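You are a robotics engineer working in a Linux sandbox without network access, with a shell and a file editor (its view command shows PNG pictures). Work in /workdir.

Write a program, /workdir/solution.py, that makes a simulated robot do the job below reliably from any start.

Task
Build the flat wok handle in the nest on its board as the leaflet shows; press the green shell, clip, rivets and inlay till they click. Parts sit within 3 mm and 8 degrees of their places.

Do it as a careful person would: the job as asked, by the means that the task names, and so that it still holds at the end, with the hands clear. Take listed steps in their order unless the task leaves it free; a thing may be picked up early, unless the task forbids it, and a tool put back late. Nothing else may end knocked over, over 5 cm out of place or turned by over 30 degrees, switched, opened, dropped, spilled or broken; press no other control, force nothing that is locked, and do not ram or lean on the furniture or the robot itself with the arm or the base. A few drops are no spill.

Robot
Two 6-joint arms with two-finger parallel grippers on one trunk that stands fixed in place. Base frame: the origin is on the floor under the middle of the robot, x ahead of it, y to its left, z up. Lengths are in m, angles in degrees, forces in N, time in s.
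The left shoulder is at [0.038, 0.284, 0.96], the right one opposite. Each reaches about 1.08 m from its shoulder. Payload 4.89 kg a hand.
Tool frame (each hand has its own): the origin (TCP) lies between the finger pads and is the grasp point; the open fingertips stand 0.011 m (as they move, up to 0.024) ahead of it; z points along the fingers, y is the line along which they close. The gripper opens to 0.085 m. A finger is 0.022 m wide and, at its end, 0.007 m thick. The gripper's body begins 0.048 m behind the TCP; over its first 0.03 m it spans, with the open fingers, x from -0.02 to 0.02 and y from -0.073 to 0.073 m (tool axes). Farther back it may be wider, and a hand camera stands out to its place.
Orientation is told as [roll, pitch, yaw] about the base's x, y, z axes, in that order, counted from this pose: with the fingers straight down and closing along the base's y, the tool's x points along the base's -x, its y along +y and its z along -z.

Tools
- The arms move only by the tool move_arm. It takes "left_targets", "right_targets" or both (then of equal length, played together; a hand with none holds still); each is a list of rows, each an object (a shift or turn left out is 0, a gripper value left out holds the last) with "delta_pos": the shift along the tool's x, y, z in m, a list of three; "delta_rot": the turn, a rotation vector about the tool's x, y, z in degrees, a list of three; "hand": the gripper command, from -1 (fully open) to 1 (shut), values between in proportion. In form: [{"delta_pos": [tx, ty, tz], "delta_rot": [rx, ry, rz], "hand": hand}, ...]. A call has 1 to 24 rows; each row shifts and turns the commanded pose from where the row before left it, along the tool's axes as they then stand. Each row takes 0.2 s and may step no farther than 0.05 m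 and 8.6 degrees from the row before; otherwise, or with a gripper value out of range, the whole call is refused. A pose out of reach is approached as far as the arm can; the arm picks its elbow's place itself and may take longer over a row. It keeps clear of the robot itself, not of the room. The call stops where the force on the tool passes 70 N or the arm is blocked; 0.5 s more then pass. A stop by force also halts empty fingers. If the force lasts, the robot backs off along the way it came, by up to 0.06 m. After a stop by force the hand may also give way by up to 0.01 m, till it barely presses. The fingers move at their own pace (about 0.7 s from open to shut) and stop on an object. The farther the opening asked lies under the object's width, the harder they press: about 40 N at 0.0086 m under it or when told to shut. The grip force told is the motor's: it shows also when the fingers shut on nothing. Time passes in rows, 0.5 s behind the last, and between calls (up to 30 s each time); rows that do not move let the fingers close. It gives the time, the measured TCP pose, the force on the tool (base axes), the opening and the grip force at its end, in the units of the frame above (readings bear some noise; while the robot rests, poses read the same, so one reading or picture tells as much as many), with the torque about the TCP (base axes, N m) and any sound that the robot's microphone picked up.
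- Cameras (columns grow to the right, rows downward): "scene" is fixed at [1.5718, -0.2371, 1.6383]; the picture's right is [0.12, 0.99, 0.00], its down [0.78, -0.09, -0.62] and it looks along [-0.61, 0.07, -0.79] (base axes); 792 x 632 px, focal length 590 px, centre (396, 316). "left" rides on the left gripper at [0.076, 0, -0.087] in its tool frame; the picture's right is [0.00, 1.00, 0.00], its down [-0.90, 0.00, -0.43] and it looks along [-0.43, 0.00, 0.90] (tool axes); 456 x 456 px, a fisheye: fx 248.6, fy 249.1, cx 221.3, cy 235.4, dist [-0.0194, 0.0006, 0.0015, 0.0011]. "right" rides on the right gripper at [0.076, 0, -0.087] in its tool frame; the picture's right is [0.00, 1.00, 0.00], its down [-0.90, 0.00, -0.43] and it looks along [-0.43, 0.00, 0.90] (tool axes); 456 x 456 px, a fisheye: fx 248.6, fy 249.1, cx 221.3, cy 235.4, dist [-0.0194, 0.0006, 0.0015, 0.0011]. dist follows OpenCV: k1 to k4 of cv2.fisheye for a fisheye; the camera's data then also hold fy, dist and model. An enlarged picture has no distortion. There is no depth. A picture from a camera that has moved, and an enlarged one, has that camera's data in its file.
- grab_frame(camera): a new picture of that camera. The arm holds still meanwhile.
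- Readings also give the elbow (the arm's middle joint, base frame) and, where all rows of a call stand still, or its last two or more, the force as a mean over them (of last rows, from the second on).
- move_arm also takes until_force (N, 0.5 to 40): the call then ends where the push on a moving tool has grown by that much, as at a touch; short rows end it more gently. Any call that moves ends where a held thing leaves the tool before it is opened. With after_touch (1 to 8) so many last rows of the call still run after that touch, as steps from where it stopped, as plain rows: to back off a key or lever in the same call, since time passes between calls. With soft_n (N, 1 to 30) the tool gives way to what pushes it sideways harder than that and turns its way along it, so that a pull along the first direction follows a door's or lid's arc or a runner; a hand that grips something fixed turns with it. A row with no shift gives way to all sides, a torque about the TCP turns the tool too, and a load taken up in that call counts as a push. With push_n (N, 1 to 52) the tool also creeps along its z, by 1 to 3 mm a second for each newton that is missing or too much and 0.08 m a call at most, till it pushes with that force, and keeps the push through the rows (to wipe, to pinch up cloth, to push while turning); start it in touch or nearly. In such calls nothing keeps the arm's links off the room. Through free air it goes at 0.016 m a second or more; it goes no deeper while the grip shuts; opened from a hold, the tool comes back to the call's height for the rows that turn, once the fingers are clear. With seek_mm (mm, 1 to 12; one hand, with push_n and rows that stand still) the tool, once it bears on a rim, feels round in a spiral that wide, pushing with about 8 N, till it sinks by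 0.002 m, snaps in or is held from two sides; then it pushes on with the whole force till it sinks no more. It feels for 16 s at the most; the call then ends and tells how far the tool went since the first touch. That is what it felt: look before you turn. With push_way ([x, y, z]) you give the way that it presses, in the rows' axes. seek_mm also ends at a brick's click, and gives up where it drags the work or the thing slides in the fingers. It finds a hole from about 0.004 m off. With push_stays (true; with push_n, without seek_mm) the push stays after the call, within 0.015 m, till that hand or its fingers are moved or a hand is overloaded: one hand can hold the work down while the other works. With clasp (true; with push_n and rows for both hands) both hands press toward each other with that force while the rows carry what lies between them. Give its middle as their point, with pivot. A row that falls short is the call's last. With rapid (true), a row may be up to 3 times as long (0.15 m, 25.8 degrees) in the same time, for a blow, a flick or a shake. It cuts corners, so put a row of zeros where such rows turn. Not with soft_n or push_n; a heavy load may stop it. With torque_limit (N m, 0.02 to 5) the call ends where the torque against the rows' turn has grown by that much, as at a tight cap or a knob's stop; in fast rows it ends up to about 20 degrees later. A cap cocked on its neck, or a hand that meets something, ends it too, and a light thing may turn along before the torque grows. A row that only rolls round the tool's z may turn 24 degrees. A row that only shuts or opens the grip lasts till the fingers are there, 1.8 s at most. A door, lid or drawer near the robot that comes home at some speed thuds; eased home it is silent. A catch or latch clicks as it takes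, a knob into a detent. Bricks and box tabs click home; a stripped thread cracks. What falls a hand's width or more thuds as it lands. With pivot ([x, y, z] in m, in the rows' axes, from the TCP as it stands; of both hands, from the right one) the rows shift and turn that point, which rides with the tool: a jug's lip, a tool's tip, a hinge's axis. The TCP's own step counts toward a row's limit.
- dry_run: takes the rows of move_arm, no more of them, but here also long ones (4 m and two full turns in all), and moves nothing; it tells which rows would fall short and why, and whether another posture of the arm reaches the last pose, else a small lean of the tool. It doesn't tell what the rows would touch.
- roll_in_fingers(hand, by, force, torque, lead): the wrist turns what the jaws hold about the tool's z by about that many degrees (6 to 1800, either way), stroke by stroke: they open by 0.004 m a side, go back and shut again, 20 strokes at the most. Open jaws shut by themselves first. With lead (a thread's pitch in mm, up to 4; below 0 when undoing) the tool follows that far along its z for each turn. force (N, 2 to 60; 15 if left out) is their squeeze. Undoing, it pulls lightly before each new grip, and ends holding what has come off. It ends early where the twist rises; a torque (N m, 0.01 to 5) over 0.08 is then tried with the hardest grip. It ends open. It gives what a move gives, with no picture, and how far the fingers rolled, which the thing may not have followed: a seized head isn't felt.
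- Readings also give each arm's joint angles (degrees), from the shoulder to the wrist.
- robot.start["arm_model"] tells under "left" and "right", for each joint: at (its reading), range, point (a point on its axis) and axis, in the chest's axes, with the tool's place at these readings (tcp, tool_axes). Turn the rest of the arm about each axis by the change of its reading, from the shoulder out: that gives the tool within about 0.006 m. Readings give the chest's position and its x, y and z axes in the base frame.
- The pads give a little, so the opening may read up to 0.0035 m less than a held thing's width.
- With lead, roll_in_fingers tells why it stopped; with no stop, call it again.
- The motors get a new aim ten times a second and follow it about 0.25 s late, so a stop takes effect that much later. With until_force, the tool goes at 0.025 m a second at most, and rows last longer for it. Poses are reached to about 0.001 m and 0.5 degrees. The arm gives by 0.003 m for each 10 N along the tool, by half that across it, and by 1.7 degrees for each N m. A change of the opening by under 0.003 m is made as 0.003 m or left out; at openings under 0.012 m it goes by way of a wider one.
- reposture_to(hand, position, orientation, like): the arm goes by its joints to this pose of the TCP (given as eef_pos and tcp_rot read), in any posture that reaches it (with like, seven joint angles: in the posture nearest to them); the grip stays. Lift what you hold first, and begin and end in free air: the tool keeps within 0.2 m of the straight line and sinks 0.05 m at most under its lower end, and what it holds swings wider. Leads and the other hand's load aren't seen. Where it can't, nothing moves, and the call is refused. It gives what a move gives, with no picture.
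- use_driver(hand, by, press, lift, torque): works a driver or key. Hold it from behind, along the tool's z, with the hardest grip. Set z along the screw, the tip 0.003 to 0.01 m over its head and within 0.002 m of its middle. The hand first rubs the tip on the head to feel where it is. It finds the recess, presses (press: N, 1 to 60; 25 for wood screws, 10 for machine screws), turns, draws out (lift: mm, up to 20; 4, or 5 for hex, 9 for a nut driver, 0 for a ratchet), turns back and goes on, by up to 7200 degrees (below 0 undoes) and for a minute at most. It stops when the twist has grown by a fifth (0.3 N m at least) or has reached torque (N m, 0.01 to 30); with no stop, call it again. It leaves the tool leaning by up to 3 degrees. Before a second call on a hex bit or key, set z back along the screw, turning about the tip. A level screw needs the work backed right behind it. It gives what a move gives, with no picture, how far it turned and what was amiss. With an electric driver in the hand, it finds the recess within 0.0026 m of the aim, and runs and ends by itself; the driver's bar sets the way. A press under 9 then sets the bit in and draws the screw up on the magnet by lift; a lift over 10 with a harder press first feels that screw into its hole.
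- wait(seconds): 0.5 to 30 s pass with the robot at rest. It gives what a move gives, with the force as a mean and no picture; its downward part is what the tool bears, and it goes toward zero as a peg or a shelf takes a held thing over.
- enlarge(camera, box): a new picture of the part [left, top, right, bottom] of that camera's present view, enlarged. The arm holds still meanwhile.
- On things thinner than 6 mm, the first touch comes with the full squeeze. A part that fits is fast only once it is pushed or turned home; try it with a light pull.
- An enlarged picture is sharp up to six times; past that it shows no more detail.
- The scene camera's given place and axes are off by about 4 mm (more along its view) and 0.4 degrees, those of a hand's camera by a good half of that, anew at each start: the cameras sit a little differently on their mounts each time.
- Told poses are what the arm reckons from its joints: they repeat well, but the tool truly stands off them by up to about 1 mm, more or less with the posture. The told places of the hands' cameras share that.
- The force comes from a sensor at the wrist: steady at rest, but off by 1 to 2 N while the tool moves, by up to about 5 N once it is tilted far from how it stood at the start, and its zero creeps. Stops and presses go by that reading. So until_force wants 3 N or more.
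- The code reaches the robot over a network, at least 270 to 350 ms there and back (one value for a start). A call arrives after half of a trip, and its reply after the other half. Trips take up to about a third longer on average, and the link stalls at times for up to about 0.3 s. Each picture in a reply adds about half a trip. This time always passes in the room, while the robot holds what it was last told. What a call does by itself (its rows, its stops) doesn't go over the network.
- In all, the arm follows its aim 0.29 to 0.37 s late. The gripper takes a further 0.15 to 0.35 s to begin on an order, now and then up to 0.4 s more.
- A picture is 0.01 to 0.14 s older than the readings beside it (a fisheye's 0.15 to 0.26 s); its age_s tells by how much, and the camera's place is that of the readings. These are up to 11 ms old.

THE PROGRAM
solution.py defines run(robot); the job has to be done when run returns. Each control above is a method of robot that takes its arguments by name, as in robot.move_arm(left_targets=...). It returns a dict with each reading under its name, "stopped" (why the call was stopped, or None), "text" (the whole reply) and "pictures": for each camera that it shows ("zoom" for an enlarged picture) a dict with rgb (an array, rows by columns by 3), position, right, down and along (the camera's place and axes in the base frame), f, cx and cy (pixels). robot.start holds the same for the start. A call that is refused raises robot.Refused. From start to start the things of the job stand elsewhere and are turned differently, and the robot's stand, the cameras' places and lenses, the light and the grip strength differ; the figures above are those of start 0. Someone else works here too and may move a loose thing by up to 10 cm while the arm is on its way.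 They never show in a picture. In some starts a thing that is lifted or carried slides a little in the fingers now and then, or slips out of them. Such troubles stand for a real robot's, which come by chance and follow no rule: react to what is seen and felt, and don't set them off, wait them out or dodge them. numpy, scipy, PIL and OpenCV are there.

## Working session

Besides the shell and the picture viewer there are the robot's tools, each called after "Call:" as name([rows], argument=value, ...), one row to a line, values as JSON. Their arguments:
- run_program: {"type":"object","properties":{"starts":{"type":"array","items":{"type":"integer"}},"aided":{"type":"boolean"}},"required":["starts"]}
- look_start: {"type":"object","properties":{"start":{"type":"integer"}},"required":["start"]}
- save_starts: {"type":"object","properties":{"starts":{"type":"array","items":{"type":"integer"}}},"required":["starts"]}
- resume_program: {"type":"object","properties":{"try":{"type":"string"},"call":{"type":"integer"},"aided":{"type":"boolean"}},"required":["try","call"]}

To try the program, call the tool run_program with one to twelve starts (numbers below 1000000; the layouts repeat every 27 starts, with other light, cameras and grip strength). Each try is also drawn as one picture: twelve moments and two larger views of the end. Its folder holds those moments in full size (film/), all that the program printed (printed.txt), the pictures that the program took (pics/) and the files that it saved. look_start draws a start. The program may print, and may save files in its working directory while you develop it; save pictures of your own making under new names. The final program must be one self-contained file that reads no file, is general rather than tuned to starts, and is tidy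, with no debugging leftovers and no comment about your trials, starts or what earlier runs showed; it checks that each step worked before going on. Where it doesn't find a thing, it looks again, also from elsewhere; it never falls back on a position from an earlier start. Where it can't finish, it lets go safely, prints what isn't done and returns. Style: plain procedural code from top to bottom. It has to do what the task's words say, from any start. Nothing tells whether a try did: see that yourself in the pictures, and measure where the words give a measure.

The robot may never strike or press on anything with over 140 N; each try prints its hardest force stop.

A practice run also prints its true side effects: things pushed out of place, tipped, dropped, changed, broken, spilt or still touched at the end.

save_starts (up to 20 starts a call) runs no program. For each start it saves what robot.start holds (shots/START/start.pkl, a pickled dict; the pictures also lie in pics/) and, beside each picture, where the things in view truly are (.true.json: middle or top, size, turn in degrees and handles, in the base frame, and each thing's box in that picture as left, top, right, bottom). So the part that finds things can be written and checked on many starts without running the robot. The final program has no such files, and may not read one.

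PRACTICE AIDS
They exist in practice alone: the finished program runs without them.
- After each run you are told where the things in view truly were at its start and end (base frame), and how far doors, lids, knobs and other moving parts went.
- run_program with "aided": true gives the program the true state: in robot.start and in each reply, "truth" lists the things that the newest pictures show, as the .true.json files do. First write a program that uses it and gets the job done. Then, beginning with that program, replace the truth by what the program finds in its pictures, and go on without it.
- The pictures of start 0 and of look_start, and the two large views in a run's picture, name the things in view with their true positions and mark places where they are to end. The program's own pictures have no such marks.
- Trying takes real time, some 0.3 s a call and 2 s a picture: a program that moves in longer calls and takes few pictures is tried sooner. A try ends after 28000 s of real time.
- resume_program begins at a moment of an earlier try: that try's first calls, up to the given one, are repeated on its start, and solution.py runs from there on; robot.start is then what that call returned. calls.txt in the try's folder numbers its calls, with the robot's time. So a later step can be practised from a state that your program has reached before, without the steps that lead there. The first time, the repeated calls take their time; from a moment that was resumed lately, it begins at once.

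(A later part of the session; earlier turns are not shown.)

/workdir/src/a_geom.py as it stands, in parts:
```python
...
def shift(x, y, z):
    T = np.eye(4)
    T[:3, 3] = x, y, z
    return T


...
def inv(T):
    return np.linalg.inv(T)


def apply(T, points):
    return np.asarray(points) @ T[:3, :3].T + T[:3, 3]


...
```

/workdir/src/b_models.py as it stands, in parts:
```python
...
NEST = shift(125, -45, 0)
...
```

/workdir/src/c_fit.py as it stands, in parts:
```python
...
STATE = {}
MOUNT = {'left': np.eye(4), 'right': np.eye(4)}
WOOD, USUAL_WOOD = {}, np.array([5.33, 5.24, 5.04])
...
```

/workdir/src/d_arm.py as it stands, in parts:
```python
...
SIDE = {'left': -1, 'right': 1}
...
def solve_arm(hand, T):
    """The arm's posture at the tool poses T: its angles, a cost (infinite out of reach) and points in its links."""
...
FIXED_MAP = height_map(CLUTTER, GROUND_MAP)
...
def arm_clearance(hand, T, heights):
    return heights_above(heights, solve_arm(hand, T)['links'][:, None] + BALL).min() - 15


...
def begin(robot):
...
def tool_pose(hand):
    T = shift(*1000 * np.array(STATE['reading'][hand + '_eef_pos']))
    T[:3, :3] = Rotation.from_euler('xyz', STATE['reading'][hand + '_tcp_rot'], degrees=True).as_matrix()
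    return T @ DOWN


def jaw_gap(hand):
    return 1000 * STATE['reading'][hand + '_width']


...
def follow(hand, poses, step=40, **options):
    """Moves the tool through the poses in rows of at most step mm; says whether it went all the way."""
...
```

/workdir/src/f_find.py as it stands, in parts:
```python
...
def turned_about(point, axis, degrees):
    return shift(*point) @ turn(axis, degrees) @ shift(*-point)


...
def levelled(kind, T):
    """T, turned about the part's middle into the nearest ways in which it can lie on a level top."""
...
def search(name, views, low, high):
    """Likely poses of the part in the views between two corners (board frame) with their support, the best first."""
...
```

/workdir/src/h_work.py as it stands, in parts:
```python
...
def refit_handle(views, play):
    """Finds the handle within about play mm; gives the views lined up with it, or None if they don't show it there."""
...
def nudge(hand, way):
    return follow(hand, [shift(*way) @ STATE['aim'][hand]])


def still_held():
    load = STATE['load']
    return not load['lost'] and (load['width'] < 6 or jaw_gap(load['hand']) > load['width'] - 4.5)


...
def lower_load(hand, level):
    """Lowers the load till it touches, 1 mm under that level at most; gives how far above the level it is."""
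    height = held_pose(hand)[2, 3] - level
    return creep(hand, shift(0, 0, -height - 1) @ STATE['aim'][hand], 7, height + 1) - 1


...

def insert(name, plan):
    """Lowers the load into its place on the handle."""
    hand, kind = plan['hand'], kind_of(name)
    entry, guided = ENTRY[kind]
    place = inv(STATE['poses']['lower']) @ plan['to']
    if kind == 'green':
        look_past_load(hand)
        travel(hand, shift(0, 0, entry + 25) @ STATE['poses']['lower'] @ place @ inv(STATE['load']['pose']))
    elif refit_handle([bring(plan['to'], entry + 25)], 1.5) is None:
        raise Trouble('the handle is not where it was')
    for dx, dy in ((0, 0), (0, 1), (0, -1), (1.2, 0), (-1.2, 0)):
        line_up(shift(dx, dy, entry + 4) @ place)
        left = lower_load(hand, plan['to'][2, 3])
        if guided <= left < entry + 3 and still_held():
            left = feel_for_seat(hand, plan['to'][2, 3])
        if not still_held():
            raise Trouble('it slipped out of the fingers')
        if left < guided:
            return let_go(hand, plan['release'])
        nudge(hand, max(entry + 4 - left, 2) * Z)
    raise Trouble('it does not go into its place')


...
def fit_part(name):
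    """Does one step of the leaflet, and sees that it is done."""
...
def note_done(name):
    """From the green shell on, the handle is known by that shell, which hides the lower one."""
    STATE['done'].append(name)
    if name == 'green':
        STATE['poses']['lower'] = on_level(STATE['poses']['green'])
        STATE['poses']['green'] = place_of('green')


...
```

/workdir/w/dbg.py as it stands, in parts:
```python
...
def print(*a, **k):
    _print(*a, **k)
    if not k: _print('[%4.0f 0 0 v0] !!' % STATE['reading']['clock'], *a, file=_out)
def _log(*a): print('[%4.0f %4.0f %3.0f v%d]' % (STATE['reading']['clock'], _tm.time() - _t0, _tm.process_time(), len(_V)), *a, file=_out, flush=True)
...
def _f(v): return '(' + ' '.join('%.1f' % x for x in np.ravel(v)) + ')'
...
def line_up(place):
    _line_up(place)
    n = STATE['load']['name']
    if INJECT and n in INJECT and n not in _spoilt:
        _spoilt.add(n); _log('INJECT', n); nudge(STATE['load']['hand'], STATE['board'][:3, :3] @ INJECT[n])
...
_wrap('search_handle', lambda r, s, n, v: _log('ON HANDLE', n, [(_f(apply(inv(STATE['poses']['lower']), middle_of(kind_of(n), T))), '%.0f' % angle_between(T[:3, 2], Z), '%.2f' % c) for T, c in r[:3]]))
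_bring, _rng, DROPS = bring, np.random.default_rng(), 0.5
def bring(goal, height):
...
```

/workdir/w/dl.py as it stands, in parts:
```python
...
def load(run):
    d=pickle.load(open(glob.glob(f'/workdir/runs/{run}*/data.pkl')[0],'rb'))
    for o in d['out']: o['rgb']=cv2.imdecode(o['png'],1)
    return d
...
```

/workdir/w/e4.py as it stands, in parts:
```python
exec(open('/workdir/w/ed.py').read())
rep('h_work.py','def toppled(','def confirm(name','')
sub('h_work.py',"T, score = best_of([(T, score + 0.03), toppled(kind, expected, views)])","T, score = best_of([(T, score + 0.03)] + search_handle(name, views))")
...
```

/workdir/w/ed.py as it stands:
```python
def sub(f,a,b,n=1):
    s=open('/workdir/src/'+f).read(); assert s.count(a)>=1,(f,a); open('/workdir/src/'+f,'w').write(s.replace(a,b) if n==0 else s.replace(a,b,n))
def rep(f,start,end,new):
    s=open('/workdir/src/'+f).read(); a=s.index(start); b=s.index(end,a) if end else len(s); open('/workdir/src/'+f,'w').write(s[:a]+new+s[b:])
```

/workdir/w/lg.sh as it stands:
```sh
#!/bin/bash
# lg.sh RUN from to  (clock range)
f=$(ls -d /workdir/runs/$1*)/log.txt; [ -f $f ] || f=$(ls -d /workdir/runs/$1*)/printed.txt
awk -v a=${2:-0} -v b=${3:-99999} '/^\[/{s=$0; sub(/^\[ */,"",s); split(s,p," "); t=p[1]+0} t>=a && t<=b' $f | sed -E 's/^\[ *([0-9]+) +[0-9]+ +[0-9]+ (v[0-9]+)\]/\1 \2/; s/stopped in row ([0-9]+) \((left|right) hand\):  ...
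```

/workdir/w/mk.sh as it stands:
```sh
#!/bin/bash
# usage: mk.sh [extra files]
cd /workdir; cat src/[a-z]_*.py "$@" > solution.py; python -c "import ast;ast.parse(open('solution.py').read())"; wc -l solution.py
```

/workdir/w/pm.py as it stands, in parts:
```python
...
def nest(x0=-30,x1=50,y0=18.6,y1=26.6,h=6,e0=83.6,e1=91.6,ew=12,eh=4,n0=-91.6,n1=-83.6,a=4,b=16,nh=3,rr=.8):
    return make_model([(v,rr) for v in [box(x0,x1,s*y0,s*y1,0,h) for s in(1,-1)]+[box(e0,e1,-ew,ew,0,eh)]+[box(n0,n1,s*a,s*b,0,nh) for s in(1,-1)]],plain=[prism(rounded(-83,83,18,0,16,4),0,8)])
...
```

Call:
run_program(starts=[223,118,217,225,226,227,228,229,230])

```text
start 223: the program ran to its end; ended at 1028 s after 526 calls; force stops 0; side effects: none; picture: runs/019_start223/film.png
truly, at the start (base frame, m): bracket tang middle [0.79, 0.007, 0.772], turned -56.0 degrees; white heat block middle [0.72, 0.201, 0.765], turned -60.0 degrees; balance block middle [0.654, 0.181, 0.762], turned -135.0 degrees; brass hole liner middle [0.871, -0.061, 0.769], turned -17.0 degrees; green upper shell middle [0.948, -0.071, 0.767], turned -45.0 degrees; steel neck clip middle [0.884, 0.042, 0.764], turned 8.0 degrees; black push rivet middle [0.762, -0.036, 0.765], turned 125.0 degrees; black push rivet middle [0.689, 0.064, 0.765], turned 88.0 degrees; red grip inlay middle [0.643, 0.049, 0.771], turned -45.0 degrees; wok handle middle [0.744, 0.447, 0.759], turned -39.0 degrees; black lower shell middle [0.873, -0.145, 0.766], turned -45.0 degrees; speckled wok middle [0.947, 0.308, 0.794], turned -29.0 degrees; handle parts board middle [0.817, -0.025, 0.759], turned -45.0 degrees; screwdriver middle [0.929, 0.332, 0.773], turned 51.0 degrees
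truly, at the end (base frame, m): bracket tang middle [0.828, -0.1, 0.776], turned -44.0 degrees; white heat block middle [0.837, -0.109, 0.772], turned 136.0 degrees; balance block middle [0.879, -0.149, 0.77], turned 135.0 degrees; brass hole liner middle [0.92, -0.19, 0.773], turned 15.0 degrees; green upper shell middle [0.874, -0.145, 0.776], turned -45.0 degrees; steel neck clip middle [0.819, -0.09, 0.774], turned -45.0 degrees; black push rivet middle [0.847, -0.118, 0.782], turned 161.0 degrees; black push rivet middle [0.828, -0.1, 0.782], turned 163.0 degrees; red grip inlay middle [0.883, -0.154, 0.786], turned 135.0 degrees
truly, parts that move: tie rod end cap slides from 0 (shut) to 80 (open) mm: -0 at the start, -0 to -0 on the way, -0 at the end
The white heat block: dropped on purpose.
The balance block: it is no longer where it was seen.
The brass hole liner: dropped on purpose.
The steel neck clip: dropped on purpose.
The red grip inlay: dropped on purpose.
done 9

start 118: the program ran to its end; ended at 785 s after 409 calls; force stops 0; side effects: none; picture: runs/019_start118/film.png
truly, at the start (base frame, m): bracket tang middle [0.643, -0.007, 0.772], turned -57.0 degrees; white heat block middle [0.688, 0.162, 0.765], turned -134.0 degrees; balance block middle [0.64, 0.221, 0.766], turned 34.0 degrees; brass hole liner middle [0.585, 0.031, 0.76], turned -165.0 degrees; green upper shell middle [0.825, 0.054, 0.767], turned -28.0 degrees; steel neck clip middle [0.541, 0.185, 0.764], turned 110.0 degrees; black push rivet middle [0.683, 0.241, 0.765], turned 113.0 degrees; black push rivet middle [0.709, 0.019, 0.765], turned -104.0 degrees; red grip inlay middle [0.573, 0.12, 0.771], turned -45.0 degrees; black lower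 shell middle [0.803, -0.074, 0.766], turned -45.0 degrees; wok handle middle [0.673, 0.518, 0.759], turned -39.0 degrees; handle parts board middle [0.746, 0.046, 0.759], turned -45.0 degrees; speckled wok middle [0.876, 0.378, 0.794], turned -29.0 degrees; screwdriver middle [0.859, 0.403, 0.773], turned 51.0 degrees
truly, at the end (base frame, m): bracket tang middle [0.758, -0.03, 0.776], turned -44.0 degrees; white heat block middle [0.767, -0.038, 0.772], turned 136.0 degrees; balance block middle [0.808, -0.079, 0.77], turned -44.0 degrees; brass hole liner middle [0.85, -0.121, 0.773], turned -13.0 degrees; green upper shell middle [0.803, -0.074, 0.776], turned -45.0 degrees; steel neck clip middle [0.748, -0.02, 0.774], turned -44.0 degrees; black push rivet middle [0.776, -0.047, 0.782], turned 140.0 degrees; black push rivet middle [0.757, -0.029, 0.782], turned -13.0 degrees; red grip inlay middle [0.812, -0.083, 0.786], turned 135.0 degrees; wok handle middle [0.673, 0.518, 0.759], turned -39.0 degrees; ring-handled wok middle [0.636, 0.729, 0.825], turned -23.0 degrees
truly, parts that move: tie rod end cap slides from 0 (shut) to 80 (open) mm: -0 at the start, -0 to -0 on the way, -0 at the end
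The brass hole liner: dropped on purpose.
done 9

start 217: the program ran to its end; ended at 996 s after 505 calls; force stops 0; side effects: none; picture: runs/019_start217/film.png
truly, at the start (base frame, m): bracket tang middle [0.706, 0.171, 0.772], turned -20.0 degrees; white heat block middle [0.6, 0.202, 0.762], turned 1.0 degrees; balance block middle [0.805, 0.1, 0.766], turned -39.0 degrees; brass hole liner middle [0.943, 0.0, 0.769], turned 104.0 degrees; green upper shell middle [0.931, -0.088, 0.767], turned 130.0 degrees; steel neck clip middle [0.754, 0.071, 0.764], turned 107.0 degrees; black push rivet middle [0.704, 0.042, 0.765], turned -23.0 degrees; black push rivet middle [0.548, 0.09, 0.765], turned 82.0 degrees; red grip inlay middle [0.608, 0.085, 0.771], turned -45.0 degrees; screw middle [0.771, 0.403, 0.818], turned 61.0 degrees; screw middle [0.788, 0.432, 0.818], turned 60.0 degrees; wok handle middle [0.708, 0.482, 0.759], turned -39.0 degrees; black lower shell middle [0.838, -0.11, 0.766], turned -45.0 degrees; handle parts board middle [0.781, 0.011, 0.759], turned -45.0 degrees; speckled wok middle [0.911, 0.343, 0.794], turned -29.0 degrees; screwdriver middle [0.894, 0.367, 0.773], turned 51.0 degrees
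truly, at the end (base frame, m): bracket tang middle [0.794, -0.064, 0.776], turned -45.0 degrees; white heat block middle [0.803, -0.073, 0.772], turned -45.0 degrees; balance block middle [0.844, -0.113, 0.77], turned -46.0 degrees; brass hole liner middle [0.885, -0.156, 0.773], turned -168.0 degrees; green upper shell middle [0.839, -0.109, 0.776], turned -45.0 degrees; steel neck clip middle [0.785, -0.054, 0.774], turned 135.0 degrees; black push rivet middle [0.812, -0.082, 0.782], turned 112.0 degrees; black push rivet middle [0.794, -0.064, 0.782], turned -147.0 degrees; red grip inlay middle [0.848, -0.118, 0.786], turned 135.0 degrees; wok handle middle [0.708, 0.482, 0.759], turned -39.0 degrees
truly, parts that move: tie rod end cap slides from 0 (shut) to 80 (open) mm: -0 at the start, -0 to -0 on the way, -0 at the end
The white heat block: dropped on purpose.
The brass hole liner: dropped on purpose.
The steel neck clip: dropped on purpose.
The first rivet: dropped on purpose.
The red grip inlay: dropped on purpose.
done 9

start 225: the program ran to its end; ended at 1232 s after 687 calls; force stops 0; side effects: none; picture: runs/019_start225/film.png
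truly, at the start (base frame, m): bracket tang middle [0.78, 0.075, 0.772], turned 145.0 degrees; white heat block middle [0.605, 0.057, 0.762], turned 48.0 degrees; balance block middle [0.846, -0.065, 0.766], turned -172.0 degrees; brass hole liner middle [0.728, 0.022, 0.769], turned 141.0 degrees; green upper shell middle [0.969, -0.13, 0.767], turned -61.0 degrees; steel neck clip middle [0.714, 0.12, 0.764], turned 7.0 degrees; black push rivet middle [0.663, 0.092, 0.765], turned 120.0 degrees; black push rivet middle [0.78, -0.108, 0.765], turned -175.0 degrees; red grip inlay middle [0.679, 0.014, 0.771], turned -45.0 degrees; wok handle middle [0.779, 0.412, 0.759], turned -39.0 degrees; black lower shell middle [0.909, -0.18, 0.766], turned -45.0 degrees; speckled wok middle [0.982, 0.272, 0.794], turned -29.0 degrees; handle parts board middle [0.852, -0.06, 0.759], turned -45.0 degrees; screwdriver middle [0.965, 0.297, 0.773], turned 51.0 degrees
truly, at the end (base frame, m): bracket tang middle [0.863, -0.136, 0.776], turned -44.0 degrees; white heat block middle [0.873, -0.145, 0.772], turned -44.0 degrees; balance block middle [0.914, -0.185, 0.77], turned 135.0 degrees; brass hole liner middle [0.956, -0.226, 0.773], turned -14.0 degrees; green upper shell middle [0.909, -0.18, 0.776], turned -44.0 degrees; steel neck clip middle [0.854, -0.127, 0.774], turned 136.0 degrees; black push rivet middle [0.863, -0.136, 0.782], turned 145.0 degrees; black push rivet middle [0.884, -0.12, 0.767], turned 110.0 degrees; red grip inlay middle [0.679, 0.014, 0.771], turned -45.0 degrees
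truly, parts that move: tie rod end cap slides from 0 (shut) to 80 (open) mm: -0 at the start, -0 to -0 on the way, -0 at the end
The steel neck clip: dropped on purpose.
The second rivet: dropped on purpose.
The second rivet: it was not found.
The second rivet: it was not found.
The second rivet: it was not found.
Stopped: the second rivet could not be fitted. Not done: second rivet, red grip inlay.
done 7

start 226: the program ran to its end; ended at 1671 s after 907 calls; force stops 0; side effects: none; picture: runs/019_start226/film.png
truly, at the start (base frame, m): bracket tang middle [0.643, -0.007, 0.772], turned -57.0 degrees; white heat block middle [0.688, 0.162, 0.765], turned -134.0 degrees; balance block middle [0.64, 0.221, 0.766], turned 34.0 degrees; brass hole liner middle [0.585, 0.031, 0.76], turned -165.0 degrees; green upper shell middle [0.825, 0.054, 0.767], turned -28.0 degrees; steel neck clip middle [0.541, 0.185, 0.764], turned 110.0 degrees; black push rivet middle [0.683, 0.241, 0.765], turned 113.0 degrees; black push rivet middle [0.709, 0.019, 0.765], turned -104.0 degrees; red grip inlay middle [0.573, 0.12, 0.771], turned -45.0 degrees; wok handle middle [0.673, 0.518, 0.759], turned -39.0 degrees; ring-handled wok middle [0.636, 0.729, 0.825], turned -23.0 degrees; speckled riveted wok middle [0.651, 0.718, 0.806], turned -21.0 degrees; speckled wok middle [0.876, 0.378, 0.794], turned -29.0 degrees; screwdriver middle [0.859, 0.403, 0.773], turned 51.0 degrees; black lower shell middle [0.803, -0.074, 0.766], turned -45.0 degrees; handle parts board middle [0.746, 0.046, 0.759], turned -45.0 degrees
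truly, at the end (base frame, m): bracket tang middle [0.735, -0.053, 0.779], turned 2.0 degrees; white heat block middle [0.747, -0.053, 0.775], turned -178.0 degrees; balance block middle [0.805, -0.05, 0.776], turned 2.0 degrees; brass hole liner middle [0.864, -0.048, 0.783], turned 150.0 degrees; green upper shell middle [0.798, -0.051, 0.782], turned 2.0 degrees; steel neck clip middle [0.721, -0.054, 0.775], turned -174.0 degrees; black push rivet middle [0.68, 0.242, 0.765], turned -165.0 degrees; black push rivet middle [0.733, -0.053, 0.786], turned 9.0 degrees; red grip inlay middle [0.574, 0.123, 0.771], turned -45.0 degrees; wok handle middle [0.673, 0.518, 0.759], turned -39.0 degrees
truly, parts that move: tie rod end cap slides from 0 (shut) to 80 (open) mm: -0 at the start, -0 to -0 on the way, -0 at the end
The balance block: dropped on purpose.
The steel neck clip: it is no longer where it was seen.
The first rivet: the handle is not where it was.
The first rivet: the handle is not where it was.
The first rivet: the handle is not where it was.
The first rivet: the handle is not where it was.
The first rivet: the handle is not where it was.
The first rivet: the handle is not where it was.
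The first rivet: the handle is not where it was.
The first rivet: it was not found.
The first rivet: it was not found.
The first rivet: it was not found.
Stopped: the first rivet could not be fitted. Not done: first rivet, second rivet, red grip inlay.
done 6

start 227: the program ran to its end; ended at 870 s after 446 calls; force stops 0; side effects: none; picture: runs/019_start227/film.png
truly, at the start (base frame, m): bracket tang middle [0.757, -0.279, 0.767], turned -45.0 degrees; white heat block middle [0.703, -0.124, 0.765], turned -30.0 degrees; balance block middle [0.6, 0.038, 0.766], turned 1.0 degrees; brass hole liner middle [0.851, -0.06, 0.769], turned -178.0 degrees; green upper shell middle [0.967, -0.194, 0.767], turned 53.0 degrees; steel neck clip middle [0.781, -0.146, 0.764], turned 131.0 degrees; black push rivet middle [0.668, -0.158, 0.765], turned -127.0 degrees; black push rivet middle [0.669, 0.108, 0.765], turned 132.0 degrees; red grip inlay middle [0.608, -0.056, 0.771], turned -45.0 degrees; wok handle middle [0.708, 0.341, 0.759], turned -39.0 degrees; speckled wok middle [0.911, 0.202, 0.794], turned -29.0 degrees; handle parts board middle [0.781, -0.131, 0.759], turned -45.0 degrees
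truly, at the end (base frame, m): bracket tang middle [0.791, -0.206, 0.776], turned -44.0 degrees; white heat block middle [0.8, -0.215, 0.772], turned -44.0 degrees; balance block middle [0.841, -0.255, 0.77], turned -44.0 degrees; brass hole liner middle [0.884, -0.295, 0.773], turned 100.0 degrees; green upper shell middle [0.837, -0.25, 0.776], turned -44.0 degrees; steel neck clip middle [0.782, -0.196, 0.774], turned 134.0 degrees; black push rivet middle [0.81, -0.224, 0.782], turned 165.0 degrees; black push rivet middle [0.792, -0.205, 0.782], turned -9.0 degrees; red grip inlay middle [0.847, -0.259, 0.786], turned 136.0 degrees; ring-handled wok middle [0.671, 0.552, 0.825], turned -23.0 degrees; speckled riveted wok middle [0.686, 0.542, 0.806], turned -21.0 degrees; wok handle middle [0.708, 0.341, 0.759], turned -39.0 degrees
truly, parts that move: tie rod end cap slides from 0 (shut) to 80 (open) mm: -0 at the start, -0 to -0 on the way, -0 at the end
The brass hole liner: dropped on purpose.
The red grip inlay: dropped on purpose.
done 9

start 228: the program ran to its end; ended at 1047 s after 520 calls; force stops 0; side effects: none; picture: runs/019_start228/film.png
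truly, at the start (base frame, m): bracket tang middle [0.603, -0.076, 0.772], turned -127.0 degrees; white heat block middle [0.554, 0.077, 0.765], turned -122.0 degrees; balance block middle [0.514, 0.161, 0.766], turned -67.0 degrees; brass hole liner middle [0.594, 0.181, 0.769], turned -172.0 degrees; green upper shell middle [0.813, -0.101, 0.767], turned -32.0 degrees; steel neck clip middle [0.447, 0.03, 0.76], turned -135.0 degrees; black push rivet middle [0.634, -0.119, 0.765], turned -42.0 degrees; black push rivet middle [0.706, -0.001, 0.765], turned 55.0 degrees; red grip inlay middle [0.502, 0.05, 0.771], turned -45.0 degrees; speckled wok middle [0.805, 0.308, 0.794], turned -29.0 degrees; screwdriver middle [0.788, 0.332, 0.773], turned 51.0 degrees; wok handle middle [0.602, 0.447, 0.759], turned -39.0 degrees; patterned rag middle [0.886, 0.148, 0.752], its own corners [[0.848, 0.091, 0.755], [0.827, 0.12, 0.753], [0.921, 0.202, 0.753], [0.943, 0.173, 0.755]], 41% lying open; handle parts board middle [0.675, -0.024, 0.759], turned -45.0 degrees; black lower shell middle [0.732, -0.145, 0.766], turned -45.0 degrees; clear screw tub middle [0.982, 0.206, 0.78], turned -45.0 degrees
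truly, at the end (base frame, m): bracket tang middle [0.688, -0.101, 0.776], turned -44.0 degrees; white heat block middle [0.697, -0.109, 0.772], turned 136.0 degrees; balance block middle [0.738, -0.151, 0.77], turned 136.0 degrees; brass hole liner middle [0.78, -0.192, 0.773], turned 136.0 degrees; green upper shell middle [0.733, -0.145, 0.776], turned -45.0 degrees; steel neck clip middle [0.679, -0.091, 0.774], turned -45.0 degrees; black push rivet middle [0.688, -0.1, 0.782], turned 8.0 degrees; black push rivet middle [0.706, -0.118, 0.782], turned 132.0 degrees; red grip inlay middle [0.742, -0.155, 0.786], turned -45.0 degrees; wok handle middle [0.602, 0.447, 0.759], turned -39.0 degrees; ring-handled wok middle [0.565, 0.658, 0.825], turned -23.0 degrees; speckled riveted wok middle [0.58, 0.648, 0.806], turned -21.0 degrees
truly, parts that move: tie rod end cap slides from 0 (shut) to 80 (open) mm: -0 at the start, -0 to -0 on the way, -0 at the end
The white heat block: it slipped out of the fingers.
The balance block: dropped on purpose.
The steel neck clip: dropped on purpose.
The first rivet: dropped on purpose.
The red grip inlay: dropped on purpose.
done 9

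start 229: the program ran to its end; ended at 1446 s after 741 calls; force stops 0; side effects: none; picture: runs/019_start229/film.png
truly, at the start (base frame, m): bracket tang middle [0.799, -0.06, 0.772], turned -172.0 degrees; white heat block middle [0.68, 0.045, 0.765], turned 58.0 degrees; balance block middle [0.786, 0.036, 0.766], turned 78.0 degrees; brass hole liner middle [0.892, -0.048, 0.769], turned -28.0 degrees; green upper shell middle [0.953, -0.185, 0.767], turned 123.0 degrees; steel neck clip middle [0.63, 0.077, 0.762], turned 117.0 degrees; black push rivet middle [0.586, 0.001, 0.765], turned 107.0 degrees; black push rivet middle [0.975, -0.106, 0.765], turned -85.0 degrees; red grip inlay middle [0.643, -0.021, 0.771], turned -45.0 degrees; wok handle middle [0.744, 0.376, 0.759], turned -39.0 degrees; speckled wok middle [0.947, 0.237, 0.794], turned -29.0 degrees; ring-handled wok middle [0.706, 0.587, 0.825], turned -23.0 degrees; speckled riveted wok middle [0.722, 0.577, 0.806], turned -21.0 degrees; screwdriver middle [0.929, 0.261, 0.773], turned 51.0 degrees; black lower shell middle [0.873, -0.216, 0.766], turned -45.0 degrees
truly, at the end (base frame, m): bracket tang middle [0.829, -0.171, 0.776], turned -45.0 degrees; white heat block middle [0.838, -0.18, 0.772], turned -45.0 degrees; balance block middle [0.879, -0.221, 0.77], turned -45.0 degrees; brass hole liner middle [0.921, -0.262, 0.773], turned 67.0 degrees; green upper shell middle [0.874, -0.215, 0.776], turned -46.0 degrees; steel neck clip middle [0.82, -0.161, 0.774], turned 135.0 degrees; black push rivet middle [0.847, -0.188, 0.782], turned -43.0 degrees; black push rivet middle [0.829, -0.17, 0.782], turned 95.0 degrees; red grip inlay middle [0.924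, -0.198, 0.762], turned 139.0 degrees
truly, parts that move: tie rod end cap slides from 0 (shut) to 80 (open) mm: -0 at the start, -0 to -0 on the way, -0 at the end
The brass hole liner: it is no longer where it was seen.
The brass hole liner: dropped on purpose.
The steel neck clip: dropped on purpose.
The red grip inlay: dropped on purpose.
The red grip inlay: it is no longer where it was seen.
The red grip inlay: it is no longer where it was seen.
The red grip inlay: it is no longer where it was seen.
The red grip inlay: it is no longer where it was seen.
The red grip inlay: it is no longer where it was seen.
The red grip inlay: it is no longer where it was seen.
The red grip inlay: there is no way to grip it.
The red grip inlay: it is no longer where it was seen.
The red grip inlay: there is no way to grip it.
The red grip inlay: there is no way to grip it.
The red grip inlay: there is no way to grip it.
The red grip inlay: there is no way to grip it.
The red grip inlay: there is no way to grip it.
The red grip inlay: there is no way to grip it.
The red grip inlay: there is no way to grip it.
Stopped: the red grip inlay could not be fitted. Not done: red grip inlay.
done 8

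start 230: the program ran to its end; ended at 1078 s after 616 calls; force stops 0; side effects: fh stud0 on the floor; picture: runs/019_start230/film.png
truly, at the start (base frame, m): bracket tang middle [0.785, 0.028, 0.772], turned -45.0 degrees; white heat block middle [0.671, 0.146, 0.765], turned -66.0 degrees; balance block middle [0.643, -0.066, 0.766], turned 145.0 degrees; brass hole liner middle [0.747, -0.066, 0.769], turned -109.0 degrees; green upper shell middle [0.912, -0.106, 0.767], turned -45.0 degrees; steel neck clip middle [0.886, -0.155, 0.764], turned 72.0 degrees; black push rivet middle [0.82, -0.1, 0.765], turned -137.0 degrees; black push rivet middle [0.747, 0.081, 0.765], turned -169.0 degrees; red grip inlay middle [0.608, 0.014, 0.771], turned -45.0 degrees; black lower shell middle [0.838, -0.18, 0.766], turned -45.0 degrees; wok handle middle [0.708, 0.412, 0.759], turned -39.0 degrees; handle parts board middle [0.781, -0.06, 0.759], turned -45.0 degrees
truly, at the end (base frame, m): bracket tang middle [0.792, -0.135, 0.776], turned -44.0 degrees; white heat block middle [0.802, -0.143, 0.772], turned 136.0 degrees; balance block middle [0.843, -0.184, 0.77], turned 136.0 degrees; brass hole liner middle [0.885, -0.225, 0.773], turned -119.0 degrees; green upper shell middle [0.838, -0.18, 0.776], turned -45.0 degrees; steel neck clip middle [0.783, -0.125, 0.774], turned 136.0 degrees; black push rivet middle [0.748, 0.078, 0.765], turned -87.0 degrees; red grip inlay middle [0.608, 0.014, 0.771], turned -45.0 degrees; wok handle middle [0.708, 0.412, 0.759], turned -39.0 degrees; ring-handled wok middle [0.671, 0.623, 0.825], turned -23.0 degrees; speckled riveted wok middle [0.687, 0.612, 0.806], turned -21.0 degrees
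truly, parts that move: tie rod end cap slides from 0 (shut) to 80 (open) mm: -0 at the start, -0 to -0 on the way, -0 at the end
The white heat block: dropped on purpose.
The brass hole liner: dropped on purpose.
The brass hole liner: it slipped out of the fingers.
The steel neck clip: dropped on purpose.
The first rivet: dropped on purpose.
The first rivet: it was not found.
The first rivet: it was not found.
The first rivet: it was not found.
Stopped: the first rivet could not be fitted. Not done: first rivet, second rivet, red grip inlay.
done 6
```

```bash
cd /workdir; W=150 w/lg.sh 019_start226 | awk '/DONE liner/{p=1} p' | head -75
```

```text
314 v69 DONE liner
322 v71 confirm green True 0.55 (50.8 61.7 7.9) tilt 0
322 v71 plan green 1 0 right cost 1.4 w 36+7.0/7.0 lean 8>8 grip (0.9 0 26.6)
335 v72   creep left 0 F (0.2 -0.5 -0.5) gap 50.0
338 v72   picked gap 36.0 seen 0.59 off (0.2 -0.2 0.3)
341 v73   whole   handle 0.48 (0.5 1.1) 09
344 v74   load (5.3 5.2 5.3) moved (-0.8 0 0) (0 -0.2 0) 
350 v74     > touch[] F (-0.9 -1.7 0.5)
350 v74   creep left 2.6 F (-0.9 -1.7 0.5) gap 36.0
358 v76 confirm green True 0.54 misfit (0.1 1.5 0.5)(0.1 -0.1 1.5)
368 v76   creep left 0 F (0.1 -0.6 -0.1) gap 50.4
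373 v76 squared
379 v76     > touch[] F (-0.2 -0.6 0)
379 v76   creep left 4.1 F (-0.2 -0.6 0) gap 0
382 v76     > {'push_n': 24} None ['heard: snap'] F (-1.3 -1.7 24.5)
383 v76 press green True
388 v78 confirm green True 0.51 misfit (0.6 -0.4 0.8)(-0.1 -0.5 -0.4)
388 v78 DONE green
396 v80 confirm clip True 0.83 (-242.3 -46.6 5.0) tilt 90
396 v80 plan clip 16 0 right cost 2.0 w 41+7.0/7.0 lean 0>0 grip (4.5 0 18.8)
410 v81   creep left 0 F (-0.1 -0.5 -0.7) gap 54.7
413 v81   picked gap 40.9 seen 0.81 off (0.1 -0.1 -0.1)
417 v82   load (6.8 7.1 7.0) moved (0.3 0 0.1) (0.1 0.4 -0.1) 
422 v82     > touch[] F (0.4 -0.6 0.1)
422 v82   creep left 3.2 F (0.4 -0.6 0.1) gap 40.9
428 v84 confirm clip True 0.81 (-11.1 23.4 5.0) tilt 90
428 v84 plan clip 2 0 right cost 12.7 w 41+7.0/7.0 lean 60>30 grip (-7.5 0 21.8)
442 v85   creep left 0 F (1.1 -1.4 -0.8) gap 54.7
445 v85   picked gap 40.9 seen 0.85 off (0.6 -0.3 0.1)
448 v86   load (6.6 6.7 6.6) moved (0.4 0 0) (0.1 -0.8 -0.1) 
448 v86    handle 0.73 (-0.8 -0.5) 06
451 v87   load (6.6 6.5 6.7) moved (0.5 0 0) (0.1 -1.0 -0.1) 
451 v87    handle 0.56 (-0.3 0.2) 01
454 v87     > touch[] F (-0.2 -0.3 2.1)
454 v87   creep left 21.1 F (-0.2 -0.3 2.1) gap 40.9
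468 v87     > {'push_n': 9, 'seek_mm': 3} stopped in row 2 (right hand): it sank and bears again, or i ['the right tool went since the first touch: [0
468 v87   seek moved (-5.3 -2.4 -20.3) 
477 v91   whole   handle 0.45 (2.4 0) 0.92
477 v91    handle 0.42 (-0.4 0) 06
477 v91 confirm clip True 0.66 misfit (4.5 3.7 9.2)(-4.5 -0.5 3.7)
477 v91 plan clip 2 0 right cost 4.4 w 41+7.0/7.0 lean 9>0 grip (0 0 19.8)
490 v92   creep left 0 F (0.0 -0.2 -0.3) gap 54.7
493 v92   picked gap 40.9 seen 0.83 off (-0.2 -0.2 0.1)
500 v93   load (6.4 6.6 6.7) moved (0.3 -0.1 0) (0.1 -0.6 -0.1) 
500 v93 BOARD (742.7 42.5 759.0)
500 v93    handle 0.39 (0.4 -0.6) 0.85
503 v94   load (6.6 6.7 5.6) moved (0.3 -0.1 0) (0.1 -0.8 -0.1) 
503 v94    handle 0.39 (0 0.2) 0.20
507 v94     > touch[] F (0.4 -0.5 1.1)
507 v94   creep left 18.1 F (0.4 -0.5 1.1) gap 40.9
514 v94     > {'push_n': 9, 'seek_mm': 3} stopped in row 2 (right hand): it sank and bears again, or i ['the right tool went since the first touch: [0
516 v94     > touch[] F (-0.1 0.1 2.2)
516 v94   creep left 3.9 F (-0.1 0.1 2.2) gap 40.9
516 v94   seek moved (-1.5 -2.1 -14.2) 
523 v98   whole   handle 0.40 (0.4 1.2) 1.23
523 v98    handle 0.43 (0.1 -0.1) -0.15
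523 v98 confirm clip True 0.71 misfit (0.7 4.4 9.3)(0.3 -0.7 4.4)
523 v98 plan clip 2 0 right cost 4.4 w 41+7.0/7.0 lean 9>0 grip (0 0 19.8)
534 v99   creep left 0 F (0.0 -0.6 -0.4) gap 54.7
536 v99   picked gap 40.9 seen 0.80 off (0.2 -1.4 0)
538 v100   load (6.6 6.6 6.6) moved (0.7 0 0) (0 -0.9 0) 
538 v100 BOARD (738.4 39.5 759.0)
538 v100    handle 0.37 (-0.1 -1.7) 0.87
541 v101   load (6.7 6.7 6.1) moved (0.7 0 0) (0 -0.9 0.1) 
541 v101    handle 0.35 (0.1 0) 07
545 v101     > touch[] F (0.8 -0.4 -0.2)
545 v101   creep left 18.6 F (0.8 -0.4 -0.2) gap 40.9
554 v101     > {'push_n': 9, 'seek_mm': 3} stopped in row 2 (right hand): it sank and bears again, or i ['the right tool went since the first touch: [
554 v101   seek moved (-0.8 -2.1 -15.4) 
562 v105   whole   handle 0.39 (0.8 -1.3) -0.44
562 v105    handle 0.43 (0.2 -0.4) 06
562 v105 confirm clip True 0.63 misfit (2.1 3.4 10.0)(-2.1 -0.1 3.4)
562 v105 plan clip 2 0 right cost 3.7 w 41+7.0/7.0 lean 10>0 grip (0 0 14.8)
573 v106   creep left 0 F (0.2 0.1 -0.7) gap 54.7
576 v106   picked gap 40.9 seen 0.82 off (0.2 -1.2 0.2)
```

```bash
cd /workdir; python w/show.py 019_start226 77,86,88,89,90,91,95,97 390; W=130 w/lg.sh 019_start226 577 760 | grep -v "load\|  handle\|touch"
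```

```text
585 v108   creep left 18.3 F (0.5 -0.3 0) gap 40.9
590 v108     > {'push_n': 9, 'seek_mm': 3} stopped in row 2 (right hand): it sank and bears again, or i ['the right tool went sinc
590 v108   seek moved (-1.4 0 -15.6) 
598 v112 confirm clip True 0.63 misfit (2.1 3.7 9.7)(-2.1 -0.5 3.7)
598 v112 plan clip 2 0 right cost 4.4 w 41+7.0/7.0 lean 10>0 grip (1.5 0 19.8)
609 v113   creep left 0 F (-0.1 -0.6 -0.6) gap 54.7
612 v113   picked gap 40.9 seen 0.84 off (0.4 -0.5 0.2)
621 v115   creep left 18.8 F (1.2 -0.9 0.7) gap 40.9
629 v115     > {'push_n': 9, 'seek_mm': 3} stopped in row 2 (right hand): it sank and bears again, or i ['the right tool went sinc
629 v115   seek moved (-0.8 0.9 -15.5) 
637 v119 confirm clip True 0.64 misfit (2.2 4.2 10.9)(-2.1 -0.5 4.2)
637 v119 plan clip 2 0 right cost 5.2 w 41+7.0/7.0 lean 14>8 grip (1.5 0 22.8)
653 v120   creep left 0 F (0.0 -0.7 -0.9) gap 54.7
656 v120   picked gap 40.9 seen 0.78 off (-0.1 0.2 -0.1)
658 v121 BOARD (736.4 35.8 759.0)
664 v122   creep left 18.9 F (0.2 -0.4 0.9) gap 40.9
673 v122     > {'push_n': 9, 'seek_mm': 3} stopped in row 2 (right hand): it sank and bears again, or i ['the right tool went sinc
673 v122   seek moved (1.2 -2.2 -17.0) 
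681 v126 ON HANDLE clip [('(-42.7 -29.8 39.8)', '47', '0.25'), ('(-48.6 -28.0 37.5)', '141', '0.18'), ('(-87.4 -11.5 28.9)', '133'
681 v126 confirm clip True 0.72 misfit (3.8 -1.9 10.0)(3.5 1.5 -1.9)
681 v126 plan clip 2 1.2 right cost 6.6 w 41+7.0/7.0 lean 10>0 grip (-9.0 0 15.8)
704 v0 !! The steel neck clip: it is no longer where it was seen.
711 v131 confirm clip True 0.71 misfit (4.1 3.2 11.6)(4.0 -0.9 3.2)
711 v131 plan clip 2 0 right cost 5.3 w 41+7.0/7.0 lean 14>8 grip (0.0 0 22.8)
723 v132   creep left 0 F (-0.1 0.2 0.5) gap 54.7
726 v132   picked gap 40.9 seen 0.76 off (0.2 -0.4 0)
736 v135   creep left 19.9 F (0.3 0.4 1.0) gap 40.9
743 v135     > {'push_n': 9, 'seek_mm': 3} stopped in row 2 (right hand): it sank and bears again, or i ['the right tool went sinc
745 v135   creep left 0 F (-1.7 0 8.5) gap 40.9
745 v135   seek moved (-1.9 -0.9 -19.9) 
754 v139 BOARD (733.2 35.8 759.0)
754 v139 confirm clip True 0.71 misfit (0.8 4.1 10.5)(0.7 -0.4 4.1)
754 v139 plan clip 2 0 right cost 4.0 w 41+7.0/7.0 lean 10>0 grip (0.0 0 16.8)
```

View /workdir/w/a.png

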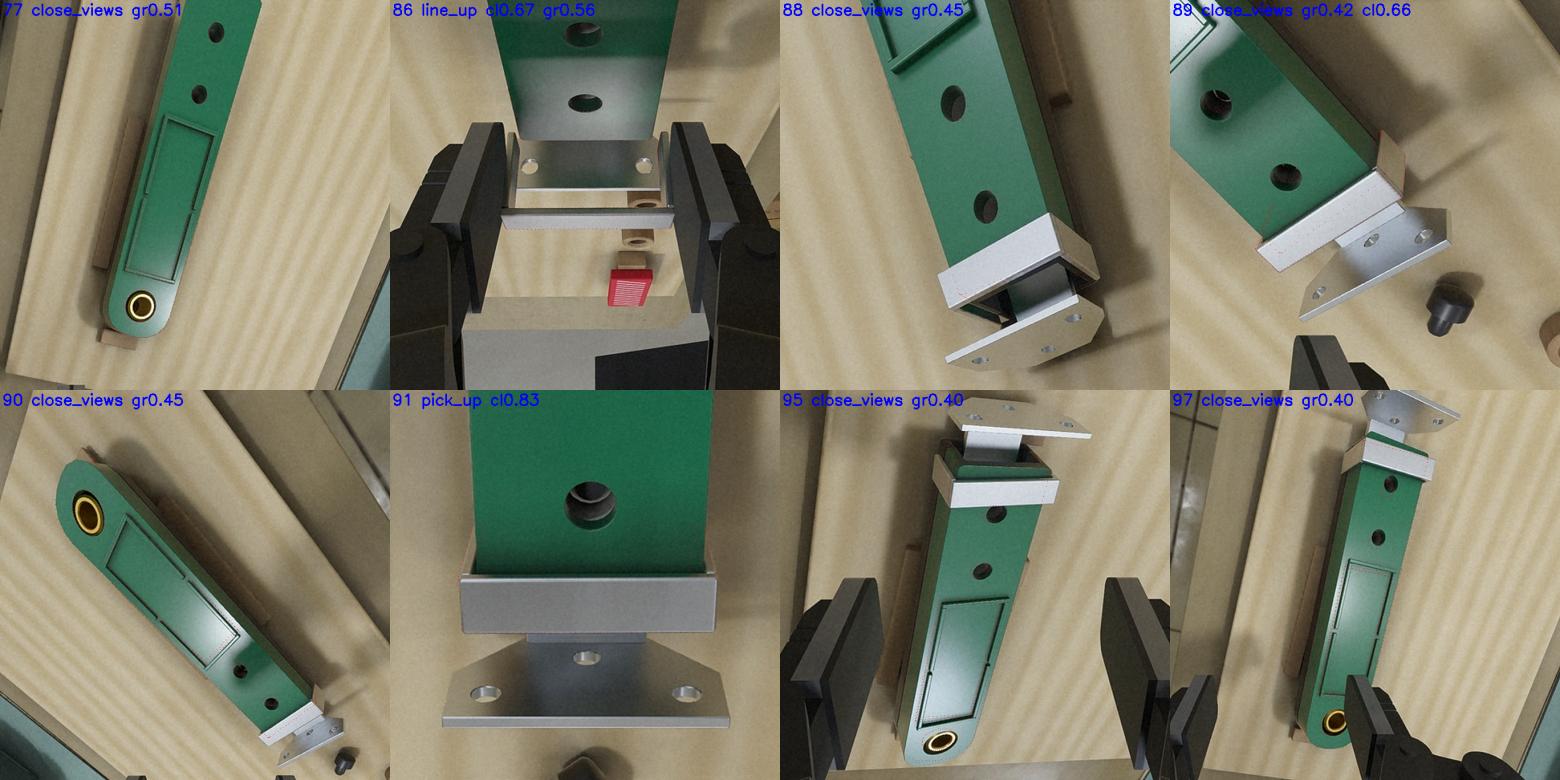

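```bash
cd /workdir; python - <<'E'
import glob,re
for f in sorted(glob.glob('runs/01[5-9]*/log.txt')):
    L=open(f).read().split('\n'); on=False; out=[]; last=''
    for l in L:
        if 'DONE green' in l: on=True
        if 'DONE clip' in l: break
        if not on: continue
        if '] plan clip' in l: lean=re.search(r'>(\d+) grip',l).group(1); direct='plan clip 2 ' in l; picked=False
        if 'picked' in l: picked=True
        if 'creep left' in l and picked and direct: out.append('L%s:'%lean+re.search(r'left (\S+)',l).group(1))
        if 'seek moved' in l: out.append('SEEK'+re.search(r'\(.*?\)',l).group(0))
        if 'confirm clip' in l:
            picked=False
            if 'misfit' in l: out.append(re.search(r'misfit (\(.*?\))',l).group(1))
    if out: print(f[5:8],f[14:-8],' '.join(out)[:150])
E
```

```text
015 56 L30:20.6 SEEK(-2.4 -3.1 -20.4) (2.8 -0.4 2.7) L0:3.6 (0.8 1.1 2.5) (0.4 -0.2 0.4)
015 57 L30:6.4 (0.4 0.1 2.4) (0.6 -0.7 1.1)
015 58 L30:21.2 SEEK(-3.5 -2.8 -18.9) (2.8 3.8 9.4) L0:19.5 SEEK(-1.7 -0.4 -15.2) (2.0 3.8 7.4) (1.2 1.1 3.2)
015 59 L30:6.0 (1.2 4.1 3.9) (0.8 -0.1 1.0)
015 63 L0:22.8 SEEK(-1.6 -3.5 -19.3) (0.4 1.5 2.1) (0.1 0.3 1.6)
015 65 L30:21.1 SEEK(2.5 1.3 -1.2) L30:20.8 SEEK(-3.0 -1.2 -18.8) (2.0 1.1 1.2) (0.3 0.6 0.7)
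015 67 L15:6.6 (0.1 4.5 3.9) (0.3 4.2 3.9) (0.2 4.1 4.2) L0:6.4 (0.4 3.9 3.4) (0.2 4.1 3.9) (0.3 -0.4 1.4)
015 74 L30:21.0 SEEK(-0.6 -2.9 -19.5) (0.2 1.1 1.8) (0.3 -0.7 2.9)
015 79 L23:20.8 SEEK(-2.9 -0.6 -20.4) (2.9 -0.1 1.9) L0:0.0 (0.6 1.2 2.0) (0.6 0.2 1.6)
016 100 L30:6.6 (0.5 1.2 1.1) (0.1 0.5 0.9)
016 102 L30:0.0 (0.5 1.6 0.8) (0.3 0.6 0.7)
016 103 L30:0.0 (0.2 1.5 0.9) (0.5 0.1 0.6)
016 93 L23:0.0 (0.1 1.6 1.2) (0.2 0.7 1.4)
016 95 L30:0.0 (0.6 1.3 1.7) (0.1 0.1 0.7)
016 96 L30:0.0 (0.4 0.3 0.8) (0.2 -0.3 0.6)
016 97 L23:0.0 (0.5 0.4 1.0) (0.5 -0.8 2.1)
016 98 L30:0.0 (0.3 1.4 0.8) (0.2 0.4 0.8)
016 99 L30:2.6 (0.4 1.2 1.8) (0.3 -0.0 1.2)
017 104 L30:0.0 (0.7 1.1 1.7) (0.2 0.5 2.2)
017 105 L30:6.6 (0.7 1.2 3.1) (0.4 -0.1 1.6)
017 107 L30:2.6 (0.1 1.2 1.3) (0.1 0.2 0.9)
017 110 L30:0.0 (0.7 1.3 2.2) (0.2 0.2 1.5)
017 118 L30:2.5 (0.2 1.3 0.8) (0.2 0.6 1.3)
017 140 L30:0.0 (0.7 1.4 1.6) (0.3 -0.8 3.0)
017 201 L23:0.0 (0.2 0.7 1.9) (0.1 -0.3 2.8)
017 202 L30:0.0 (0.5 0.3 0.8) (0.5 -0.5 0.8)
017 203 L30:0.0 (0.3 0.3 1.8) (0.4 -0.5 0.7)
018 107 (19.8 54.3 1.0)
018 216 (17.2 0.1 10.5) (17.2 0.1 10.5) L8:0.0 (0.4 0.7 0.9) (0.1 0.4 2.2)
018 219 (9.1 53.7 0.8)
018 220 L30:20.4 SEEK(2.0 0.6 -0.9) L30:20.5 SEEK(-1.5 -3.6 -20.5) (0.3 -0.1 1.4)
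018 222 L30:20.8 SEEK(-3.8 -1.6 -20.0) (2.7 -0.2 2.1) L0:2.4 (0.3 1.1 1.8) (0.4 0.3 1.9)
018 223 L30:0.0 (0.5 0.7 1.2) (0.3 -0.2 0.8)
018 224 L30:2.4 (0.6 1.0 2.6) (0.1 0.1 0.5)
019 118 L30:0.0 (0.2 1.0 0.9) (0.1 0.2 0.5)
019 217 (17.9 52.2 0.5) L30:0.0 (0.4 0.5 0.8) (0.3 -0.5 1.0)
019 223 (0.3 0.4 1.1) (0.3 0.4 1.1) (0.3 -0.8 3.1)
019 225 (14.1 53.6 1.0) L8:0.0 (1.0 2.0 2.1) (0.1 0.2 1.0)
019 226 L30:21.1 SEEK(-5.3 -2.4 -20.3) (4.5 3.7 9.2) L0:18.1 L0:3.9 SEEK(-1.5 -2.1 -14.2) (0.7 4.4 9.3) L0:18.6 SEEK(-0.8 -2.1 -15.4) (2.1 3.4 10.0) L0:18.3 S
019 227 L0:20.5 SEEK(2.9 -0.1 -18.3) (2.5 1.2 0.6) L0:20.9 SEEK(-2.0 -2.0 -18.6) (0.4 0.9 2.1) (0.4 -0.5 1.6)
019 228 (20.7 53.4 0.4) L30:2.8 (0.0 1.3 1.4) (0.4 0.7 0.7)
019 229 L23:0.0 (0.2 0.5 1.9) (0.3 -0.3 0.8)
019 230 (19.8 53.0 1.3) L30:0.0 (2.0 1.6 1.0) (0.3 0.4 0.5)
```

```bash
cd /workdir; python - <<'E'
exec(open('w/ed.py').read())
sub('h_work.py','def insert(','''def straddle(hand, clip):
    """Takes the clip's legs past the handle's edges: rolled for the first, drawn against that edge, and levelled.

    Feeling round on the edge instead would roll the handle out of its nest.
    """
    ways = []
    for s in (1, -1):
        rolled = turned_about(np.array([0, s * 18.45, -10.9]), X, -10 * s)
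        steps = [shift(0, 1.6 * s, 0) @ rolled, shift(0, 1.6 * s, -6.5) @ rolled, shift(0, -0.9 * s, -6.5) @ rolled,
                 shift(0, -0.9 * s, -6.5), shift(0, 0, -8)]
        ways.append(clip @ steps @ inv(STATE['load']['pose']))
    tools = min(ways, key=lambda way: solve_arm(hand, way)['cost'].max() - min(arm_clearance(hand, way[1], FIXED_MAP), 30))
    follow(hand, tools, 2, until_force=6)


def insert(''')
sub('h_work.py','''        left = lower_load(hand, plan['to'][2, 3])
        if guided <= left < entry + 3 and still_held():
''','''        if kind == 'clip':
            straddle(hand, STATE['poses']['lower'] @ shift(dx, dy, entry + 4) @ place)
        left = lower_load(hand, plan['to'][2, 3])
        if guided <= left < entry + 3 and kind != 'clip' and still_held():
''')
E
head -5 runs/019_start226/calls.txt | cut -c1-200; grep -n "" runs/019_start226/calls.txt | awk '$0 ~ / 4(2[0-9]|4[0-9])\.[0-9]* s/' | cut -c1-110 | head -30; ls shots
```

```text
1 2.0 s move_arm
2 5.0 s move_arm
3 5.4 s enlarge
4 8.1 s enlarge
5 12.7 s move_arm
214:214 421.7 s move_arm
215:215 423.2 s move_arm
216:216 424.4 s move_arm
217:217 426.3 s move_arm
218:218 426.6 s enlarge
219:219 428.5 s move_arm
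220:220 428.8 s enlarge
224:224 442.0 s move_arm
225:225 443.6 s move_arm
226:226 444.8 s move_arm
227:227 448.5 s move_arm
228:228 448.9 s enlarge
0
1
10
11
12
13
14
15
16
17
18
19
2
20
21
22
23
24
25
26
27
28
3
4
5
6
7
8
9
```

Call:
save_starts(starts=[226,225,229])

```text
shots/226: start.pkl, pics/000_scene.true.json, pics/000_right.true.json, pics/000_left.true.json
shots/225: start.pkl, pics/000_scene.true.json, pics/000_right.true.json, pics/000_left.true.json
shots/229: start.pkl, pics/000_scene.true.json, pics/000_right.true.json, pics/000_left.true.json
```

```bash
cd /workdir; sed -i 's/np.random.default_rng(), 0.5/np.random.default_rng(), 0.0/' w/dbg.py; cat > w/res.py <<'E'

# ---- resume harness
import json as _js
class _Proxy:
    def __init__(s, robot, start): s._r, s.start = robot, start
    def __getattr__(s, k): return getattr(s._r, k)
def _run(robot):
    C = _js.load(open('/workdir/w/res.json'))
    first = _pk.load(open('/workdir/shots/%s/start.pkl' % C['run'].split('start')[1], 'rb'))
    D = _pk.load(open('/workdir/runs/%s/dbg.pkl' % C['run'], 'rb'))
    begin(_Proxy(robot, {**first, **{k: v for k, v in robot.start.items() if k != 'pictures'}}))
    MOUNT.update(D['mount']); WOOD.update(D['wood']); o = D['V'][C['view']]; b = o['before']
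    STATE.update(poses=dict(b['poses']), done=list(b['done']), busy=o['camera'], board=D['V'][20]['before']['poses']['lower'] @ inv(NEST))
    STATE['opening'] = {h: jaw_gap(h) for h in SIDE}
    del D
    exec(C.get('code', ''), globals())
    try:
        for name in C['parts']:
            fit_part(name); note_done(name)
    except Trouble as trouble:
        print('Stopped', trouble)
E
cat > w/res_clip.py <<'E'
_ins = insert
def insert(name, plan):
    hand = plan['hand']; place = inv(STATE['poses']['lower']) @ plan['to']
    refit_handle([bring(plan['to'], 45)], 1.5)
    for e in (0, 1, -1, 0.6, -0.6, 1.5, -1.5):
        line_up(shift(0, 0, 24) @ place)
        straddle(hand, STATE['poses']['lower'] @ shift(0, e, 24) @ place)
        _log('TEST', e, 'at', _f(apply(inv(STATE['poses']['lower']), (tool_pose(hand) @ STATE['load']['pose'])[:3, 3]) - place[:3, 3]))
        left = lower_load(hand, plan['to'][2, 3] + 8)
        nudge(hand, (16 - left) * Z)
    _ins(name, plan)
E
cat > w/resat.sh <<'E'
#!/bin/bash
# resat.sh RUN VIEW 'parts json' [codefile]: writes res.json, prints the call to resume at
python - "$@" <<'P'
import sys,json
run,view=sys.argv[1],int(sys.argv[2])
json.dump({'run':run,'view':view,'parts':json.loads(sys.argv[3]),'code':open(sys.argv[4]).read() if len(sys.argv)>4 else ''},open('/workdir/w/res.json','w'))
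calls=[l.split() for l in open(f'/workdir/runs/{run}/calls.txt')]
n=[i for i,c in enumerate(calls) if c[3]=='enlarge'][view]
while calls[n][3]!='move_arm': n-=1
print('resume at',calls[n])
P
/workdir/w/mk.sh /workdir/w/dbg.py /workdir/w/res.py
E
chmod +x w/resat.sh; w/resat.sh 019_start226 83 '["clip"]' w/res_clip.py
```

```text
resume at ['219', '428.5', 's', 'move_arm']
2067 solution.py
```

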